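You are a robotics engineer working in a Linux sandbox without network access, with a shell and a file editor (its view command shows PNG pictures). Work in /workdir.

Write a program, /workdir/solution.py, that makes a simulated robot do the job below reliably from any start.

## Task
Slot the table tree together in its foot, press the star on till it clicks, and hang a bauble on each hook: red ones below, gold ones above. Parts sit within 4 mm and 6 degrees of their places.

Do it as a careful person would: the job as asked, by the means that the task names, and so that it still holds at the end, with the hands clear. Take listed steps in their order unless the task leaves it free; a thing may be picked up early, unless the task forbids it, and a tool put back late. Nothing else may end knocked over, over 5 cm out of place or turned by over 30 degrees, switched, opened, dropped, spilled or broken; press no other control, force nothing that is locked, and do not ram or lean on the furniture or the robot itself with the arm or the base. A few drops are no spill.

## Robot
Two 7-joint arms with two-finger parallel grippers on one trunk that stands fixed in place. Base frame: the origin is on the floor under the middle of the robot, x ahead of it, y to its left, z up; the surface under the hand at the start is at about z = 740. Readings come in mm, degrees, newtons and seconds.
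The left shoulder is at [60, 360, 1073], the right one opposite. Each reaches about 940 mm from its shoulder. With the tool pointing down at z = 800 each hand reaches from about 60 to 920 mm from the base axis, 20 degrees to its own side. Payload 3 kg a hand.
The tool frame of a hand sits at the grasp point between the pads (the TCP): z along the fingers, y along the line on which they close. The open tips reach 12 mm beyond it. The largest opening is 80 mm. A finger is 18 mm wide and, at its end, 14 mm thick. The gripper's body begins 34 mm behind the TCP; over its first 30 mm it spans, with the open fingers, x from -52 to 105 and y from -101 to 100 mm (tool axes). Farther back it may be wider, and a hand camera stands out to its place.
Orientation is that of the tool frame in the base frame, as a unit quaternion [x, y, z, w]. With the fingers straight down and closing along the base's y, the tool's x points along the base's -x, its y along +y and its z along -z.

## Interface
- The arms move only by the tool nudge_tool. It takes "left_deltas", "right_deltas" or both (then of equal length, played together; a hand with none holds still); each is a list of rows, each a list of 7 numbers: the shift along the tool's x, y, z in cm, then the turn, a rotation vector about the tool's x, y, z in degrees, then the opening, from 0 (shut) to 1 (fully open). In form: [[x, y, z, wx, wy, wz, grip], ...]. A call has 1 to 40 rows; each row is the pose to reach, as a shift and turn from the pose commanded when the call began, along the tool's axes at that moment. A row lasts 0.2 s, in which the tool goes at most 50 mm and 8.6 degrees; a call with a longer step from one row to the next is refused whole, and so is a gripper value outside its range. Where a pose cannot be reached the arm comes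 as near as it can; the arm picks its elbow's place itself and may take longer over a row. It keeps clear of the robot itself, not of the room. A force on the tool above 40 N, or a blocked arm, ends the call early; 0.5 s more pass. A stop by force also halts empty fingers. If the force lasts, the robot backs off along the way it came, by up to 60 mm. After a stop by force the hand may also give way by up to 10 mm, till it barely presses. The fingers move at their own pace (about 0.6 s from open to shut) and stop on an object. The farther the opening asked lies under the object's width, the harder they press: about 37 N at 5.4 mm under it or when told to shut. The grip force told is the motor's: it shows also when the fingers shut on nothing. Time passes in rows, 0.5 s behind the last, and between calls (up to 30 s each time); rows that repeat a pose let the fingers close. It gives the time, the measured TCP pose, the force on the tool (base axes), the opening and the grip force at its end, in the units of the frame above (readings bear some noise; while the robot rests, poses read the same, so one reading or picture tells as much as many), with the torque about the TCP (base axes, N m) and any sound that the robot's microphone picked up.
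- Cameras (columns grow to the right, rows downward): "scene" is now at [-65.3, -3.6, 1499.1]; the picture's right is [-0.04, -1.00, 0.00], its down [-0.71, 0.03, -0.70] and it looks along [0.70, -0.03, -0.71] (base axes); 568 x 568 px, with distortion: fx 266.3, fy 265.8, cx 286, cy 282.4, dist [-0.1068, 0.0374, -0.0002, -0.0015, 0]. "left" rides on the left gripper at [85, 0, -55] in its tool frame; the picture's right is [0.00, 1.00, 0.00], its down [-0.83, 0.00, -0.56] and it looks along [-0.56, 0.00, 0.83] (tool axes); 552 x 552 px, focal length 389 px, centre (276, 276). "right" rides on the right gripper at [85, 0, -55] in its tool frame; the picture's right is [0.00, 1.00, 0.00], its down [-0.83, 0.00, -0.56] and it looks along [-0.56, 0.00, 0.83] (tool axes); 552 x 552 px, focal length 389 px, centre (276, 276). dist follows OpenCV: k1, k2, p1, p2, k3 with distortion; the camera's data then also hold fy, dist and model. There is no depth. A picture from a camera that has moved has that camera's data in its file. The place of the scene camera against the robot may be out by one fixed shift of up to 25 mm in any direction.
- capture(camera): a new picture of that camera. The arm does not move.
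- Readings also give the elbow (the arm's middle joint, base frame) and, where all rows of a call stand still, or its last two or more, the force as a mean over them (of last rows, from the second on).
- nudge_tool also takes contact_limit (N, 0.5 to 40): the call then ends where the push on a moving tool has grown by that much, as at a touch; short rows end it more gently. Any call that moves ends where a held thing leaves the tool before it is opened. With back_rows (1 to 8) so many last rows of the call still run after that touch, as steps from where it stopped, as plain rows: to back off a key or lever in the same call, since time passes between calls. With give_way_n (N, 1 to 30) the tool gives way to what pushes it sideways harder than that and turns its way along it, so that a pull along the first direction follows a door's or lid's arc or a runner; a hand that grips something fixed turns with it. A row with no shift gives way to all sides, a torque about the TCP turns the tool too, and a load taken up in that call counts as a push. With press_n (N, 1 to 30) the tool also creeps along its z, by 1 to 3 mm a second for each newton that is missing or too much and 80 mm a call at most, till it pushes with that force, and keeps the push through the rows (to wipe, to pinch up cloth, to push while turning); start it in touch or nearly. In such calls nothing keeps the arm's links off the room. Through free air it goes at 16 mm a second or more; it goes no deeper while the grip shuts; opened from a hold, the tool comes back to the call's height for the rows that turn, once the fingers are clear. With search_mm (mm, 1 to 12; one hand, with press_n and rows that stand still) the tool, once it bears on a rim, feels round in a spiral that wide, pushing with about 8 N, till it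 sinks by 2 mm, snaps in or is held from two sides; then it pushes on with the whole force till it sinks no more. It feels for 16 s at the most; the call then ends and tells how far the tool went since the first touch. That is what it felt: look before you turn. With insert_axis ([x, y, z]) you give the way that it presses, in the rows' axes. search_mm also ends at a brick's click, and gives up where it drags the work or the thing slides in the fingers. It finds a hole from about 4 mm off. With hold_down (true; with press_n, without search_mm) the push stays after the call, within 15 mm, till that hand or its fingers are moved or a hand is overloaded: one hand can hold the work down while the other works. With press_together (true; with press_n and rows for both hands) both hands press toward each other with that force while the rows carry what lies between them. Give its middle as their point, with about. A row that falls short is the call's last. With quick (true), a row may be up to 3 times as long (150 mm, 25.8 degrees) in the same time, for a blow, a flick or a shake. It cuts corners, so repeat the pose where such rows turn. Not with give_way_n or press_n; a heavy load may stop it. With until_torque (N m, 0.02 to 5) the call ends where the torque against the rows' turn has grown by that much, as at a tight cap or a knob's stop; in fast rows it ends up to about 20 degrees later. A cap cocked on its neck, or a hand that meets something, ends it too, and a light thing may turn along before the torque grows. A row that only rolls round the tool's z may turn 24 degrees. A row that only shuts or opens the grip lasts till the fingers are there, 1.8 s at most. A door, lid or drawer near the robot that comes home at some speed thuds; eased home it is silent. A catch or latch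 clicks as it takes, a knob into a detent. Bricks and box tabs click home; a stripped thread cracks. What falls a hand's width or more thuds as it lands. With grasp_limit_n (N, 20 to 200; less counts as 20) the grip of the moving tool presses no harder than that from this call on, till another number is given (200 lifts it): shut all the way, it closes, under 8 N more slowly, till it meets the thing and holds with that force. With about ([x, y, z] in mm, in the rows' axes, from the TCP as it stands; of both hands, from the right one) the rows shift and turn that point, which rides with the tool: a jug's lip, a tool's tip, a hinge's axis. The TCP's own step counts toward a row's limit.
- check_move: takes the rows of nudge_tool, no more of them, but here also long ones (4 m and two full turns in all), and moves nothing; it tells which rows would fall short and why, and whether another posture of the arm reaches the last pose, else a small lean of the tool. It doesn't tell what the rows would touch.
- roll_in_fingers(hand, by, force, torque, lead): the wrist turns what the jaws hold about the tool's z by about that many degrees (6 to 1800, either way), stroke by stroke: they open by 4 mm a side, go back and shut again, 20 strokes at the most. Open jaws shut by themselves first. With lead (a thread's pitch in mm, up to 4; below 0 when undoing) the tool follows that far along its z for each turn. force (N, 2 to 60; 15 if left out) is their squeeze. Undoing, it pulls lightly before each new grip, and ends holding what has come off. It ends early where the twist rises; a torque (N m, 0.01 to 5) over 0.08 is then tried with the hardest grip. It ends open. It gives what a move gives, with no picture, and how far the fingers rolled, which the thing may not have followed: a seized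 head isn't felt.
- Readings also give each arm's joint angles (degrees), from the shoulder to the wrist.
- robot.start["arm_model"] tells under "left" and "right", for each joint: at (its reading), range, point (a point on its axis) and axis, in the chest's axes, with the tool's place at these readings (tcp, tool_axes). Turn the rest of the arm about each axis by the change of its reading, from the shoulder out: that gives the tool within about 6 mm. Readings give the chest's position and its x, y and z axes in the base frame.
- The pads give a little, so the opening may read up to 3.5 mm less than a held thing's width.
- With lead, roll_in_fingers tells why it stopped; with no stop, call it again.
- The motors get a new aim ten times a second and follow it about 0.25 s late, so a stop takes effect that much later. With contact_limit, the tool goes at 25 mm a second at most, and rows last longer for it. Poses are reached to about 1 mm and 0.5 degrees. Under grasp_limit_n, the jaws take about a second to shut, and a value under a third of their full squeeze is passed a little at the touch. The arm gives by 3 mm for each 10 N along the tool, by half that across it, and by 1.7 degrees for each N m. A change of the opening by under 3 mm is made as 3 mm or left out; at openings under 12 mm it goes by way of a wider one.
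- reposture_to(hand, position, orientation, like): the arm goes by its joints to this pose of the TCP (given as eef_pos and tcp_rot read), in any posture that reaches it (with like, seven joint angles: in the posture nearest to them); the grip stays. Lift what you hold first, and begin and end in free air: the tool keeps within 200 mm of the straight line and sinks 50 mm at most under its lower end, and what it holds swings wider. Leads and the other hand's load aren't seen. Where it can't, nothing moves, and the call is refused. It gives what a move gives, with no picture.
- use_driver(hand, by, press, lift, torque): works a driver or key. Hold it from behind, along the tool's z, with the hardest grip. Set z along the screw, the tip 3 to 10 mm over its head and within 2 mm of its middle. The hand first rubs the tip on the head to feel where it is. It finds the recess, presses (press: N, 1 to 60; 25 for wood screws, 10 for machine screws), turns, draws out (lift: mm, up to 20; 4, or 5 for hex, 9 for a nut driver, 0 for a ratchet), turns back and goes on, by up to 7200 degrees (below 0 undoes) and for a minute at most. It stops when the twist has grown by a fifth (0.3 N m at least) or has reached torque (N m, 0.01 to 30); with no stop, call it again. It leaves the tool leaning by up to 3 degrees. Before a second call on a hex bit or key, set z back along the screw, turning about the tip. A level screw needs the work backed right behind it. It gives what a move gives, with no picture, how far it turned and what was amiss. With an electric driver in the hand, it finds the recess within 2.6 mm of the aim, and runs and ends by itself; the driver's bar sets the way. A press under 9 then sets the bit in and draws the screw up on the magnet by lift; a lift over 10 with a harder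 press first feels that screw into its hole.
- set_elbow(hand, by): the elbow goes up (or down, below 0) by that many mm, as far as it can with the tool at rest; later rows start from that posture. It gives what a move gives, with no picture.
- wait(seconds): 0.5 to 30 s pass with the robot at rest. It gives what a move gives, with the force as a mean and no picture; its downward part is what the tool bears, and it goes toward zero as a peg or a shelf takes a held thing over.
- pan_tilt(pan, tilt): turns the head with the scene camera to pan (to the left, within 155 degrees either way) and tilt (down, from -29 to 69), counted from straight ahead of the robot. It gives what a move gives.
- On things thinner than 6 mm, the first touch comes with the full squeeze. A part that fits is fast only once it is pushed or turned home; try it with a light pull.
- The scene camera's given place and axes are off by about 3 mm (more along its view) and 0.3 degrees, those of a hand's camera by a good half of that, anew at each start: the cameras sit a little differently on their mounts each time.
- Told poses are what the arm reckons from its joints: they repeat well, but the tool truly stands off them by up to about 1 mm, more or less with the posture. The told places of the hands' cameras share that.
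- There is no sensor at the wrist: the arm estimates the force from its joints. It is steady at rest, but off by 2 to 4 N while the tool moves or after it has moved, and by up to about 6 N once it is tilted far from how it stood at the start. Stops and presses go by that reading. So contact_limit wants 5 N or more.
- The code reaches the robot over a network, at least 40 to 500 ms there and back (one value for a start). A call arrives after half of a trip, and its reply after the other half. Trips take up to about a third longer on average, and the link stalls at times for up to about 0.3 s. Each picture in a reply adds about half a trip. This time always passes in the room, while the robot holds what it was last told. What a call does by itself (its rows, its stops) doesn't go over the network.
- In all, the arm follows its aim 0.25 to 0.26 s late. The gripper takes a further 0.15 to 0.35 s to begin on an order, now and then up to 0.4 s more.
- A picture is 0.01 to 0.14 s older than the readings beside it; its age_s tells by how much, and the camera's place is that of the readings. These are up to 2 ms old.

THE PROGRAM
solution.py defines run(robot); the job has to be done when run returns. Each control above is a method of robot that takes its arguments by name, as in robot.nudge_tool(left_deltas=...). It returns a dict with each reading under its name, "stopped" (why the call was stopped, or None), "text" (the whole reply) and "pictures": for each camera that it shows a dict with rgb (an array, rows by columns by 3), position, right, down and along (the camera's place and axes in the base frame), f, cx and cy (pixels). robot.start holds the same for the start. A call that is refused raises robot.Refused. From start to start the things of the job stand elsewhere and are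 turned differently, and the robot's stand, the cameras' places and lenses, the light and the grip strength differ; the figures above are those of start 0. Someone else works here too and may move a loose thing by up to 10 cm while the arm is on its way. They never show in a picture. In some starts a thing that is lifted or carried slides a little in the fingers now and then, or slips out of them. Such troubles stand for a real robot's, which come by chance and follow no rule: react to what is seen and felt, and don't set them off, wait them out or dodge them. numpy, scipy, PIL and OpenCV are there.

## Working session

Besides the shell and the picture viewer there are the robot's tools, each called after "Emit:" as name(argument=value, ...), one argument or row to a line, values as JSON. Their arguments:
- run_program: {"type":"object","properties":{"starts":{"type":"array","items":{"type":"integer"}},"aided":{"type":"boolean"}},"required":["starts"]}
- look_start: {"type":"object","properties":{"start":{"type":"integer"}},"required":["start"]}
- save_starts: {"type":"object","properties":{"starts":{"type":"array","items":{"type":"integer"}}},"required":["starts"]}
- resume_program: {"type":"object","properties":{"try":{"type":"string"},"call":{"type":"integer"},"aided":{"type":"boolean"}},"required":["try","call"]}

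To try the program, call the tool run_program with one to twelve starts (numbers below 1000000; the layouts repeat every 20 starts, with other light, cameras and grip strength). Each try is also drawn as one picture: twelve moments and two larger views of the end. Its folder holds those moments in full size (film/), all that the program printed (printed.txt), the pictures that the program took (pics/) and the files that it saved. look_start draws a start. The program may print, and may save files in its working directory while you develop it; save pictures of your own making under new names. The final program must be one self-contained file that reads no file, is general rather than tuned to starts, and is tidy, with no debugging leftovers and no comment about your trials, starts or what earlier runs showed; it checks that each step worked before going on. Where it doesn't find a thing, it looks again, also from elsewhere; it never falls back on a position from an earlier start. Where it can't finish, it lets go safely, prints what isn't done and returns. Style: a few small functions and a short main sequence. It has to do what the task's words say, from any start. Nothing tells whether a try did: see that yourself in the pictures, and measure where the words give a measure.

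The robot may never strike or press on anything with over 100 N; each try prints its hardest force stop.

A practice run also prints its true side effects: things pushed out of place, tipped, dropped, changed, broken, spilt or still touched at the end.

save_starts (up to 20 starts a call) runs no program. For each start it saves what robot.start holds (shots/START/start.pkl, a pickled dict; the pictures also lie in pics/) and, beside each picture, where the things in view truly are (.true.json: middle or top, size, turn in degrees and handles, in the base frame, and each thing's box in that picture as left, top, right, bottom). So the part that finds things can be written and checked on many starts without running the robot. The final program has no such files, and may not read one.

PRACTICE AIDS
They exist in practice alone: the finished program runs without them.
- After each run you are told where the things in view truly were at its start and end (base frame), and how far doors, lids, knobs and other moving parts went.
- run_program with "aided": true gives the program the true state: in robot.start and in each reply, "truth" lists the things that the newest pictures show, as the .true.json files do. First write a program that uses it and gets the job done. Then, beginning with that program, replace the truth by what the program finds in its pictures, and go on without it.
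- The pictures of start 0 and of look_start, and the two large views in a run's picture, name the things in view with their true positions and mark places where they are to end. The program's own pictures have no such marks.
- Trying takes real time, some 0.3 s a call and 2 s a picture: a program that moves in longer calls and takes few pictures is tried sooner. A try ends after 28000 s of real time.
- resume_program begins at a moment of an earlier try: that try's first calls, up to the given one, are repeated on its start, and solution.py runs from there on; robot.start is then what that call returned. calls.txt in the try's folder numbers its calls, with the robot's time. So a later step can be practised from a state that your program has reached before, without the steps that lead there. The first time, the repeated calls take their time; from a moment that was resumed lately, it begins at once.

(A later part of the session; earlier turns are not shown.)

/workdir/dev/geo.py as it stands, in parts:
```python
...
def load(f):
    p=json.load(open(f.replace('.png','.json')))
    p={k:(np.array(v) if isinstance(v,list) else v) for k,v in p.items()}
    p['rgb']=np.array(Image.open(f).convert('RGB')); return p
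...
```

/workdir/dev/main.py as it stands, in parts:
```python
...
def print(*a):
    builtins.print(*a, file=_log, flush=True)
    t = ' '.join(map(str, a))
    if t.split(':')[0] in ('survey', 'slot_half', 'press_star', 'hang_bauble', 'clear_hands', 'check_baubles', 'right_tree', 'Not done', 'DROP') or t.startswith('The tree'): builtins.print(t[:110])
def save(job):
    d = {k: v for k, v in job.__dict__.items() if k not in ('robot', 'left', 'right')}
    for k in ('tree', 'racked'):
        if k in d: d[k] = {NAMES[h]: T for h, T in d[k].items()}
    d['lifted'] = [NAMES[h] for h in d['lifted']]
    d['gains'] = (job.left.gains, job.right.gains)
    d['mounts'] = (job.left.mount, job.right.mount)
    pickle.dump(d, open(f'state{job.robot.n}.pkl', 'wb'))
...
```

View /workdir/runs/130_start6009/film.png

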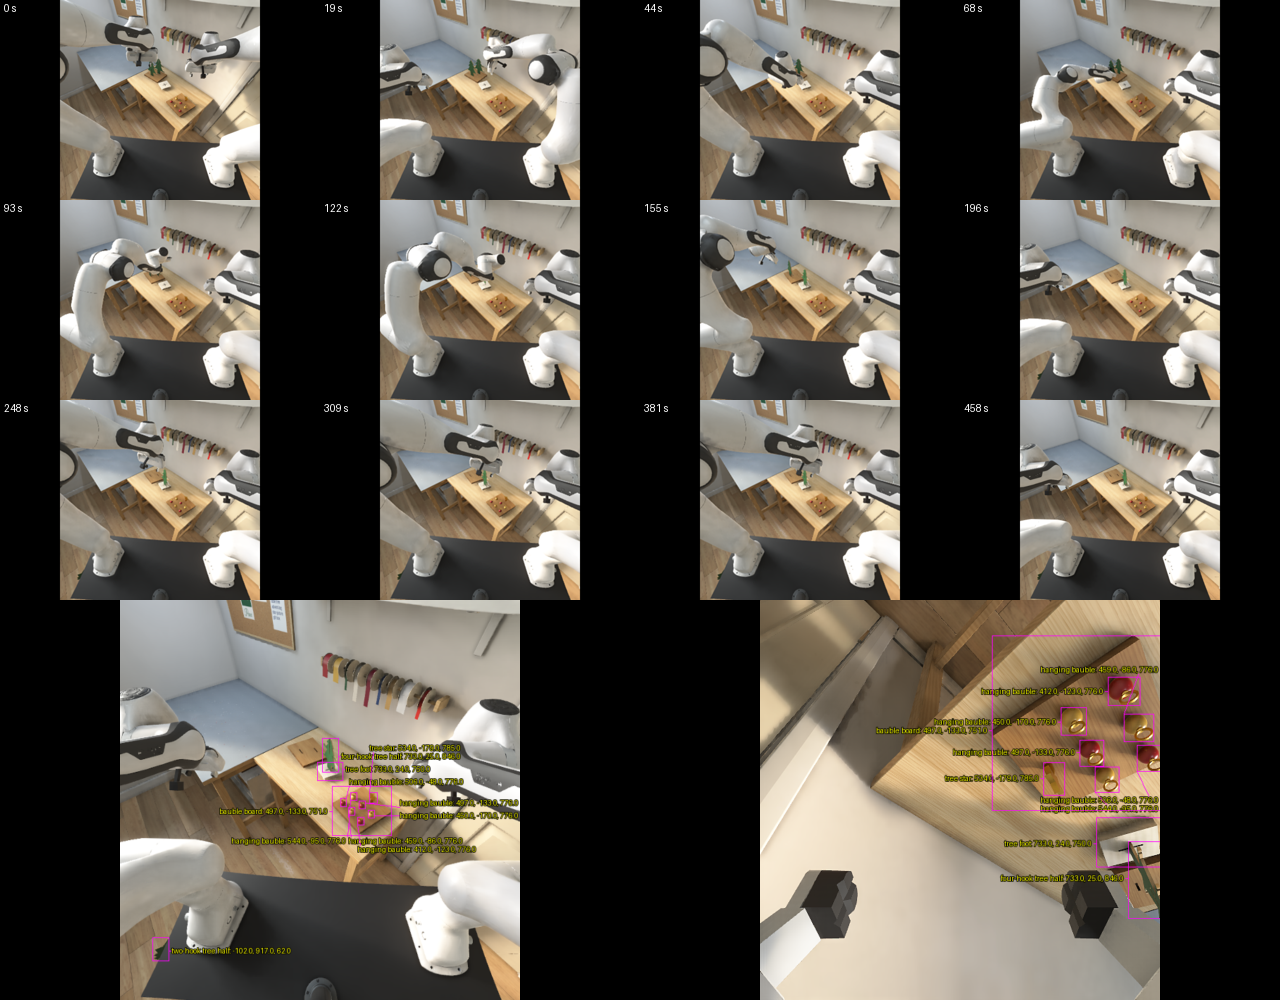

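```bash
cd /workdir && ls runs/130_start6009 runs/130_start6009/film && ls runs/130_start6009/pics | grep png | tr '\n' ' ' && cut -c1-220 runs/130_start6009/calls.txt | sed -n 1,175p
```

```text
runs/130_start6009:
calls.txt
film
film.png
pics
printed.txt
solution.py

runs/130_start6009/film:
00_0s.png
01_19s.png
02_44s.png
03_68s.png
04_93s.png
05_122s.png
06_155s.png
07_196s.png
08_248s.png
09_309s.png
10_381s.png
11_458s.png
000_left.png 000_right.png 000_scene.png 006_scene.png 009_right.png 013_right.png 016_right.png 020_right.png 023_right.png 027_right.png 030_right.png 037_left.png 040_left.png 044_left.png 047_left.png 051_left.png 054_left.png 058_left.png 063_left.png 075_left.png 078_left.png 082_left.png 087_left.png 099_right.png 103_left.png 114_left.png 118_left.png 129_left.png 132_left.png 136_left.png 140_left.png 152_right.png 155_left.png 159_left.png 178_left.png 181_left.png 184_left.png 187_left.png 191_left.png 194_left.png 210_left.png 213_left.png 217_left.png 220_left.png 223_left.png 226_left.png 243_left.png 246_left.png 249_left.png 252_left.png 256_left.png 259_left.png 275_left.png 278_left.png 281_left.png 285_left.png 288_left.png 291_left.png 307_left.png 310_left.png 313_left.png 317_left.png 320_left.png 323_left.png 339_left.png 342_left.png 345_left.png 348_left.png 351_left.png 355_left.png 370_left.png 374_left.png 377_left.png 380_left.png 383_left.png 386_left.png 1 0.1 s check_move
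2 2.9 s nudge_tool
3 2.9 s check_move
4 5.2 s nudge_tool
5 5.3 s capture
6 5.6 s check_move
7 9.2 s nudge_tool
8 9.2 s capture
9 9.5 s check_move
10 12.2 s nudge_tool
11 12.3 s capture
12 12.5 s check_move
13 15.4 s nudge_tool
14 15.5 s capture
15 15.6 s check_move
16 18.6 s nudge_tool
17 18.6 s capture
18 18.9 s check_move
19 22.2 s nudge_tool
20 22.2 s capture
21 22.4 s check_move
22 24.6 s nudge_tool
23 24.6 s capture
24 24.8 s check_move
25 27.9 s nudge_tool
26 28.0 s capture
27 31.6 s check_move
28 34.4 s nudge_tool
29 34.5 s check_move
30 38.2 s nudge_tool
31 38.3 s capture
32 38.6 s check_move
33 41.4 s nudge_tool
34 41.4 s capture
35 41.5 s check_move
36 44.5 s nudge_tool
37 44.5 s capture
38 44.7 s check_move
39 47.6 s nudge_tool
40 47.7 s capture
41 48.0 s check_move
42 50.5 s nudge_tool
43 50.6 s capture
44 51.1 s check_move
45 53.3 s nudge_tool
46 53.3 s capture
47 53.4 s check_move
48 56.2 s nudge_tool
49 56.2 s capture
50 59.2 s check_move
51 59.3 s check_move
52 62.5 s nudge_tool
53 62.5 s capture
54 64.5 s nudge_tool
55 67.8 s nudge_tool
56 69.8 s nudge_tool
57 72.1 s nudge_tool
58 74.0 s nudge_tool
59 75.2 s nudge_tool
60 75.2 s check_move
61 79.2 s nudge_tool
62 79.2 s capture
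63 80.1 s check_move
64 82.2 s nudge_tool
65 82.3 s capture
66 82.5 s check_move
67 85.4 s nudge_tool
68 85.5 s capture
69 89.5 s check_move
70 89.6 s check_move
71 92.7 s nudge_tool
72 92.8 s capture
73 94.2 s nudge_tool
74 96.3 s nudge_tool
75 98.2 s nudge_tool
76 99.8 s nudge_tool
77 101.5 s nudge_tool
78 101.6 s check_move
79 107.3 s nudge_tool
80 107.4 s check_move
81 110.6 s nudge_tool
82 110.7 s capture
83 110.8 s check_move
84 113.7 s nudge_tool
85 115.4 s capture
86 115.6 s check_move
87 122.2 s nudge_tool
88 123.9 s nudge_tool
89 128.7 s nudge_tool
90 130.5 s nudge_tool
91 131.6 s nudge_tool
92 131.7 s check_move
93 134.3 s nudge_tool
94 134.3 s capture
95 134.4 s check_move
96 137.4 s nudge_tool
97 137.5 s capture
98 137.6 s check_move
99 139.8 s nudge_tool
100 140.7 s set_elbow
101 141.5 s set_elbow
102 142.6 s reposture_to
103 142.6 s check_move
104 146.0 s nudge_tool
105 146.1 s check_move
106 149.6 s nudge_tool
107 149.7 s capture
108 150.1 s check_move
109 152.3 s nudge_tool
110 152.3 s capture
111 152.5 s check_move
112 155.4 s nudge_tool
113 155.5 s capture
114 156.5 s check_move
115 156.6 s check_move
116 159.5 s nudge_tool
117 159.6 s capture
118 160.9 s nudge_tool
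119 163.3 s nudge_tool
120 165.2 s nudge_tool
121 166.8 s nudge_tool
122 168.5 s nudge_tool
123 168.6 s check_move
124 173.9 s nudge_tool
125 174.0 s check_move
126 177.2 s nudge_tool
127 177.2 s capture
128 177.4 s check_move
129 180.3 s nudge_tool
130 182.0 s capture
131 182.2 s check_move
132 185.0 s nudge_tool
133 185.0 s capture
134 185.2 s check_move
135 188.0 s nudge_tool
136 189.5 s wait
137 191.3 s nudge_tool
138 192.4 s nudge_tool
139 192.5 s check_move
140 195.7 s nudge_tool
141 195.7 s check_move
142 199.2 s nudge_tool
143 200.1 s set_elbow
144 200.9 s set_elbow
145 201.9 s reposture_to
146 201.9 s check_move
147 205.3 s nudge_tool
148 205.4 s check_move
149 209.8 s nudge_tool
150 209.8 s capture
151 210.0 s check_move
152 212.3 s nudge_tool
153 212.4 s capture
154 212.6 s check_move
155 214.7 s nudge_tool
156 214.8 s capture
157 215.0 s check_move
158 218.1 s nudge_tool
159 218.2 s capture
160 218.3 s check_move
161 221.1 s nudge_tool
162 221.2 s capture
163 221.3 s check_move
164 224.5 s nudge_tool
165 224.6 s capture
166 226.2 s wait
167 227.5 s nudge_tool
168 228.5 s nudge_tool
169 228.6 s check_move
170 232.5 s nudge_tool
171 232.6 s check_move
172 235.9 s nudge_tool
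173 236.8 s set_elbow
174 237.6 s set_elbow
175 238.4 s reposture_to
```

```bash
cd /workdir && ls && ls src dev && wc -l src/* && cat build.py
```

```text
build.py
dev
final_candidate1.py
final_candidate2.py
final_candidate3.py
final_candidate4.py
final_candidate5.py
final_candidate6.py
log.txt
pics
runs
shots
solution.py
src
src_bak1
src_bak10
src_bak11
src_bak12
src_bak13
src_bak14
src_bak15
src_bak16
src_bak17
src_bak2
src_bak3
src_bak4
src_bak5
src_bak6
src_bak7
src_bak8
src_bak9
start0
tab.py
dev:
cams.py
col.py
drops.py
drops2.py
ed.py
ex1.py
ex2.py
ex3.py
ex4.py
ex5.py
ex6.py
ex7.py
fake.py
fallen.pkl
fell.py
fk.py
flip.py
geo.py
high.py
high2.py
lay.py
lean.py
lg.sh
lg2.sh
lg3.sh
lg4.sh
lib0.py
log.py
m.py
main.py
mis.py
mkres.py
mont.py
off.py
plan1.py
plan2.py
plan3.py
plan4.py
plan5.py
q6.py
res.sh
sab.py
shares.py
slide.py
slips.py
t1.py
t2.py
t3.py
t4.py
t5.py
t6.py
t7.py
t8.py
v1.py
v10.py
v11.py
v12.py
v13.py
v14.py
v15.py
v16.py
v17.py
v18.py
v19.py
v2.py
v20.py
v21.py
v22.py
v23.py
v24.py
v25.py
v26.py
v27.py
v28.py
v29.py
v3.py
v30.py
v31.py
v32.py
v33.py
v34.py
v35.py
v36.py
v37.py
v38.py
v39.py
v4.py
v5.py
v6.py
v7.py
v8.py
v9.py
wr.py

src:
a_geometry.py
b_vision.py
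c_arm.py
d_find.py
d_g_stand.py
e_tree.py
f_star.py
g_baubles.py
h_main.py
  262 src/a_geometry.py
  263 src/b_vision.py
  334 src/c_arm.py
  195 src/d_find.py
   69 src/d_g_stand.py
  293 src/e_tree.py
  115 src/f_star.py
  255 src/g_baubles.py
  139 src/h_main.py
 1925 total
import sys,glob
src='\n\n\n'.join(open(f).read().strip('\n') for f in sorted(glob.glob('/workdir/src/*.py')))+'\n'
for f in sys.argv[1:]: src+='\n'+open(f).read()
open('/workdir/solution.py','w').write(src.rstrip()+'\n')
```

```bash
cd /workdir && python -c "
from PIL import Image
import json
ns=['136_left','140_left','152_right','155_left','159_left','099_right']
ims=[Image.open(f'runs/130_start6009/pics/{n}.png') for n in ns]
W=Image.new('RGB',(552*3,552*2))
for i,m in enumerate(ims): W.paste(m,(552*(i%3),552*(i//3)))
W.save('pics/m6009.png')
for n in ns:
    d=json.load(open(f'runs/130_start6009/pics/{n}.json')); print(n,{k:d[k] for k in d if k in('position','along')})
"; cat src/e_tree.py
```

```text
136_left {'position': [671.1, 383.6, 1038.9], 'along': [0.6151, -0.5412, -0.5734]}
140_left {'position': [736.8, 155.1, 974.8], 'along': [0.8732, 0.216, -0.4369]}
152_right {'position': [449.7, -201.9, 1098.2], 'along': [0.4959, 0.8639, -0.0877]}
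155_left {'position': [537.4, 137.3, 1176.7], 'along': [0.6559, -0.3777, -0.6536]}
159_left {'position': [472.3, -87.7, 1032.8], 'along': [0.8177, 0.0416, -0.5741]}
099_right {'position': [435.2, -194.1, 1101.9], 'along': [0.4976, 0.8625, -0.0924]}
# ---------------------------------------------------------------- slotting the halves together

def crown_grasp(lean, back=0):
    """Grasp on the faces of a half's crown, beside its middle, where the other half leaves room for the fingers."""
    return tool((17 + lean / 13, 0, 181 - lean / 5), 180, lean) @ pose(-back * Z)


CROWN_GRASPS = [crown_grasp(lean) for lean in (30, 45, 15)]
PINCH_SPOTS = [(19, 175), (30, 135), (42, 80), (13, 14), (48, 130), (62, 71)]
BARS = [(pose(48 * Z), 44)] + [(pose((side * x, 0, z), 90 * Y), 7)
                               for x, z in ((69, 69.5), (54, 129.5)) for side in (1, -1)]
MEETING_PLACE, STEP_BACK = (500, 100, 1090), pose(-130 * Z)
DRAG_GRASPS = [(tool((0, -6.5, 52), 90, 50), 80, 44), (crown_grasp(45, 6), 32, 5), (crown_grasp(30, 4), 32, 5)]
RACK_OUTLINE = np.array([(x, y, 0) for x in np.linspace(-105, 105, 11) for y in np.linspace(-85, 85, 9)]
                        + [(-16, -170, 0)])


def crown_slack(arm, half_pose):
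    return max(arm.slack(half_pose @ grasp) for grasp in CROWN_GRASPS)


def rack_goal(job, home, suits):
    """The pose nearest to home that suits and to which the rack can slide clear of the foot."""
    def room(T):
        return np.linalg.norm(carry(inverse(job.foot) @ T, RACK_OUTLINE)[:, :2], axis=1).min() - FOOT_HALF * np.sqrt(2)

    back = job.left.facing(home) + 180
    moves = itertools.product(range(0, 240, 8), range(-20, 21, 10), range(-60, 61, 10))
    for far, turn, way in sorted(moves, key=lambda move: max(move[0], 1.7 * abs(move[1])) + 0.1 * move[0]):
        goal = shifted(home, far * heading(back + way)) @ pose(turn=turn * Z)
        if suits(goal) and min(map(room, between(job.rack, [goal], 10, 5))) > min(12, room(job.rack) - 1):
            return goal
    raise Trouble('there is no room to slide the rack within reach')


def slide_rack(job, handle, goal):
    """Slides the rack to a goal by the two-hook half, which stands in it at the pose handle."""
    arm = job.left
    if job.rack_home is None:
        job.rack_home = job.rack
    for grasp, opening, width in DRAG_GRASPS:
        start, end = handle @ grasp, goal @ IN_RACK[TWO] @ grasp
        if arm.can_reach(start @ pose(-45 * Z), start, end):
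            arm.take(handle, model(TWO), grasp, opening, width, then=[end], entry=-45 * start[:3, 2])
            try:
                return arm.move(shifted(end, (start[2, 3] - end[2, 3]) * Z), step=8, turn=2.5)
            finally:
                job.rack, job.near['rack'] = goal, [place_of(goal)]
                arm.let_go(opening)
    raise Trouble('the rack is out of reach')


def bring_within_reach(job, half):
    """Slides the rack, if need be, so that the half can be taken and the rack is left near its home."""
    for _ in range(3):
        poses = find_in_rack(job.left, IN_RACK if half is FOUR else {TWO: pose()}, job.near['rack'], job.foot)
        now = poses[TWO] @ inverse(IN_RACK[TWO])
        now = upright(place_of(now), yaw_of(now))
        job.rack, job.near['rack'] = now, [place_of(poses[TWO])]
        home = now if job.rack_home is None else job.rack_home
        far, angle = apart(home, now)
        if crown_slack(job.left, poses[half]) > 12 and (half is FOUR or (far < 44 and angle < 26)):
            return poses[half]
        slide_rack(job, poses[TWO], rack_goal(job, home, lambda T: crown_slack(job.left, T @ IN_RACK[half]) > 24))
    raise Trouble('the rack does not follow the hand')


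def draw_rack(job):
    """Slides the rack well toward the robot, to get at a half that has fallen behind the one that stands in it."""
    goal = rack_goal(job, job.rack, lambda T: job.left.slack(tool(place_of(T), 0, 0)) > 110)
    if apart(goal, job.rack)[0] > 20:
        slide_rack(job, fit_halves(side_views(job.left, job.rack), job.standing())[0][TWO], goal)


def pinches(half):
    """Grasps on the faces of a half, all round it."""
    grasps = [pose(turn=side * Z) @ tool((x, 0, z), 180, lean) @ pose(turn=flip * Z) for (x, z), lean, side, flip
              in itertools.product(PINCH_SPOTS, range(0, 181, 30), (0, 180), (0, 180))]
    return [grasp for grasp in grasps if half.covers(grasp) and gap(carry(grasp, HAND), half.points) > 11]


def meetings(giver, own, taker, grasps, limit=2):
    """Poses at which a half held in its own grasp can pass to one of these, each with that grasp: the easiest first."""
    def strain(arm, grasp):
        return np.maximum(arm.strain(poses @ grasp), arm.strain(poses @ grasp @ STEP_BACK))

    poses = random_poses(3000, MEETING_PLACE, (30, 30, 0)) @ pose(-110 * Z)
    given, plans = strain(giver, own), []
    for grasp in grasps:
        total = given + strain(taker, grasp)
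        if total.min() < limit and gap(whole_hand(own), whole_hand(grasp)) > 22:
            plans += [(total[k], poses[k], grasp) for k in np.flatnonzero(total < limit)]
    return [plan[1:] for plan in sorted(plans, key=lambda plan: plan[0])]


def relays(job, half, crowns):
    """Grasps of the right hand from which the left one gets at the crown with ease."""
    return [grasp for grasp in pinches(half) if len(meetings(job.right, grasp, job.left, crowns)) > 3 * len(crowns)]


def half_grasps(job, half, found, crowns):
    """Ways to take a half, each an arm, the half's pose, a grasp, its opening and its width: the easiest first."""
    def fits(arm, T, grasp, opening, _):
        peek = arm.peek(T @ grasp)
        face_shows = abs((inverse(T) @ peek @ CAMERA)[1, 3]) > 25
        return face_shows and arm.fits(relief, T @ grasp, opening) and outline.room(peek, opening) > 0

    def bother(arm, T, grasp, _, width):
        hand_overs, taker, after = (1, job.left, crowns) if arm is job.right else (2, job.right, seconds)
        return hand_overs + (width == 7) + 3 * (T @ grasp)[2, 2] + 60 / (1 + len(meetings(arm, grasp, taker, after)))

    relief, outline = job.relief(), Relief(rim_of(half, found))
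    sides = [found, found @ pose(turn=180 * Z)] if half is FOUR else [found]
    sides.sort(key=lambda T: -T[:3, 0] @ heading(225))
    yield from (way for way in itertools.product([job.left], sides, crowns, [32], [5]) if fits(*way))
    grasps = [(T, grasp, 32, 5) for T in sides for grasp in pinches(half)]
    grasps += [(T, bar @ grasp, width + 18, width) for T in sides for bar, width in BARS if half.covers(bar)
               for grasp in edge_grasps(relief, T @ bar, 0, width)[::3]]
    ways = [(arm, *grasp) for arm in (job.left, job.right) for grasp in grasps if fits(arm, *grasp)]
    seconds = relays(job, half, crowns)
    yield from sorted(ways, key=lambda way: bother(*way))


def take_half(job, half, crowns):
    """Lifts a half out of the rack, or from wherever it has fallen."""
    if half in job.lifted:
        found = find_half(job.left, half, job.standing(), [(place_of(job.rack) + place_of(job.foot)) / 2])
    else:
        found = bring_within_reach(job, half)
    rise = max(25, 10 - job.relief().below(carry(found, half.points)))
    for arm, T, grasp, opening, width in half_grasps(job, half, found, crowns):
        start = T @ grasp
        if arm is job.right:
            job.left.park()
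        if arm.can_reach(start, shifted(start, rise * Z)):
            arm.take(T, model(half), grasp, opening, width, entry=-35 * start[:3, 2])
            job.lifted.append(half)
            arm.move(shifted(start, rise * Z), step=6)
            return arm.move(arm.within_reach(shifted(start, max(rise, 160) * Z + 45 * heading(225))), step=25)
    if half is FOUR and half in job.lifted:
        draw_rack(job)
    raise Trouble('the hands do not get at the half')


def note_slip(arm, view):
    """Sees in a view of the other hand's camera how far the held part has slid and pivoted between the fingers."""
    shapes = [(shape, arm.held @ local) for shape, local in arm.load]
    guesses = [arm.pose @ pose((x, 0, z), turn * Y)
               for x in (0, -14, 14) for z in (0, 12, 24) for turn in range(-24, 25, 12)]
    seen, share, _ = max((fit([view], shapes, T, (4, 3, 4, 0.5, 4, 0.5), 10) for T in guesses),
                         key=lambda fitted: fitted[1])
    require(share > 0.4, 'the part does not show in the hand')
    slip = inverse(arm.pose) @ seen
    slide = place_of(slip) * (1, 0, 1)
    arm.held = pose(slide * (np.linalg.norm(slide) > 4), turn_of(slip) * Y) @ arm.held


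def spare_place(job, arm):
    """A pose on the open table at which the hand can leave what it holds."""
    spot = job.open_spot()
    T = tool(spot, arm.facing(pose(spot)), 0)
    return shifted(T, (TABLE_Z - carry(T, arm.cargo())[:, 2].min()) * Z) @ arm.held


def hand_over(job, giver, taker, grasps):
    """Passes the held half to the other hand, which looks aslant at its free face and takes it in such a grasp."""
    own = inverse(giver.held)
    giver.park()
    for T, grasp in meetings(giver, own, taker, grasps, limit=5)[:300]:
        slants = [grasp @ pose(turn=turn * X) @ STEP_BACK for turn in (30, -30)]
        slants = [T @ slant for slant in slants if slant[1, 2] * own[1, 2] < 0.1]
        ways = {giver: [T @ own, T @ own @ STEP_BACK],
                taker: [slants[taker.strain(slants).argmin()], T @ grasp @ STEP_BACK, T @ grasp]}
        if all(np.isfinite(arm.strain(arm.route(ways[arm][0])).max()) and arm.can_reach(*ways[arm])
               for arm in (job.right, job.left)):
            break
    else:
        giver.set_down(spare_place(job, giver))
        raise Trouble('the hands do not meet')
    giver.travel(T @ own, step=25, turn=6)
    taker.opening = 32
    taker.move(*taker.route(ways[taker][0]), stay=1, leeway=20)
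    note_slip(giver, taker.look())
    T = giver.pose @ giver.held
    taker.move(T @ grasp @ STEP_BACK)
    taker.shut_on(T, giver.load, grasp, 5)
    taker.source = spare_place(job, taker)
    giver.let_go(giver.width + 24, away=-130 * giver.pose[:3, 2])
    giver.park()


def inspect_half(job):
    """Holds the half up short of the foot, where the other hand's camera sees how it lies in the fingers."""
    left, right = job.left, job.right
    left.travel(tool(place_of(job.foot) + 130 * heading(150) + 400 * Z, -30, 15), step=25, turn=6)
    view = right.look_at(carry(left.pose @ left.held, 100 * Z), 340, 60, 5)
    right.park()
    note_slip(left, view)


def fetch_half(job, half):
    """Gets a half into the left hand by its crown, by way of the right hand if it is held otherwise."""
    def by_crown():
        return any(np.all(np.less(apart(inverse(left.held), grasp), (9, 14))) for grasp in crowns)

    left, right = job.left, job.right
    crowns = [grasp for grasp in CROWN_GRASPS if left.slack(job.foot @ IN_FOOT[half] @ grasp) > 8]
    require(crowns, 'the foot is out of reach')
    if left.held is None and right.held is None:
        take_half(job, half, crowns)
    for _ in range(3):
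        if right.held is not None:
            hand_over(job, right, left, crowns)
        if by_crown():
            inspect_half(job)
            if by_crown():
                return
        hand_over(job, left, right, relays(job, half, crowns))
    raise Trouble('the half does not sit well in the hand')


def lower_half(arm, held, seat, rims):
    """Lowers the held half to its seat and lets it go. At the height of each rim it feels for the way in."""
    def height():
        return (inverse(seat) @ arm.pose @ held)[2, 3]

    def sinks(goal, rim):
        require(not arm.push(shifted(goal, (rim + 7) * Z) @ inverse(held), step=5, stay=1, contact_limit=15),
                'the half jams')
        there = shifted(arm.pose, place_of(goal) - place_of(arm.pose @ held) + rim * Z)
        touched = arm.push(shifted(there, 5 * Z), shifted(there, -19 * Z), step=1.5, contact_limit=7)
        require(touched or height() > -3, 'the half has not met the foot')
        return height() < rim - 9

    misses = sorted(itertools.product((0, 2, -2, 4, -4, 7, -7), (0, 1, -1, 2, -2, 4, -4), [0]),
                    key=lambda miss: np.hypot(miss[0], 1.5 * miss[1]))
    try:
        for rim in rims:
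            require(any(sinks(seat @ pose(miss), rim) for miss in misses), 'the half does not find its slot')
    except Trouble:
        arm.push(shifted(arm.pose, max(rims[0] + 10 - height(), 0) * Z), step=10)
        raise
    arm.let_go(32)


def reseat(arm, four):
    """Sets the four-hook half upright, which is cocked in the foot at this pose."""
    for T, grasp in itertools.product((four, four @ pose(turn=180 * Z)), CROWN_GRASPS):
        start, end = T @ grasp, upright((*T[:2, 3], FOOT_Z), yaw_of(T)) @ grasp
        if arm.can_reach(start, end):
            arm.take(T, model(FOUR), grasp, 32, 5, entry=-35 * start[:3, 2])
            arm.push(end, step=1.5, turn=1, contact_limit=15)
            arm.let_go(32)
            return arm.park()


def sight_foot(job):
    """Looks past the held half whether the foot, or the four-hook half in it, still stands where it did."""
    view = job.left.look()
    if not job.tree:
        foot, share, _ = fit([view], FOOT_MODEL, job.foot, (3, 3, 0, 0, 0, 2), 4)
        if share < 0.6 or apart(foot, job.foot)[0] > 2.5 or apart(foot, job.foot)[1] > 2:
            job.set_foot(find_foot(job.left, [place_of(job.foot)]))
        return
    tree, share = fit_halves([view], job.tree)
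    moved = carry(tree[FOUR], FOUR.points) - carry(job.tree[FOUR], FOUR.points)
    if share < 0.55 or np.linalg.norm(moved, axis=1).mean() > 2.5:
        job.tree = find_tree(job.left, job.tree)
    if not seated(job.tree):
        job.left.park()
        reseat(job.right, job.tree[FOUR])
        job.tree = find_tree(job.left, job.tree)
        require(seated(job.tree), 'the four-hook half is cocked in the foot')
    four = job.tree[FOUR]
    job.foot = upright((*carry(four, 100 * Z)[:2], four[2, 3]), yaw_of(four))


def slot_half(job, half):
    """Slides a half down into the foot: the four-hook half by itself, and the two-hook half over that."""
    arm, rims = job.left, [FOOT_DEPTH] if half is FOUR else [TREE_TOP, TREE_TOP / 2, FOOT_DEPTH]
    fetch_half(job, half)
    held = arm.held
    sight_foot(job)
    seat = job.foot @ IN_FOOT[half]
    arm.travel(shifted(seat, (rims[0] + 30) * Z) @ inverse(held), then=[seat @ inverse(held)], step=25, turn=6)
    lower_half(arm, held, seat, rims)
    tree = find_tree(arm, {**job.tree, half: seat})
    require(seated(tree), 'the half is not home')
    job.tree = tree
    arm.untwist()
    arm.park()
```

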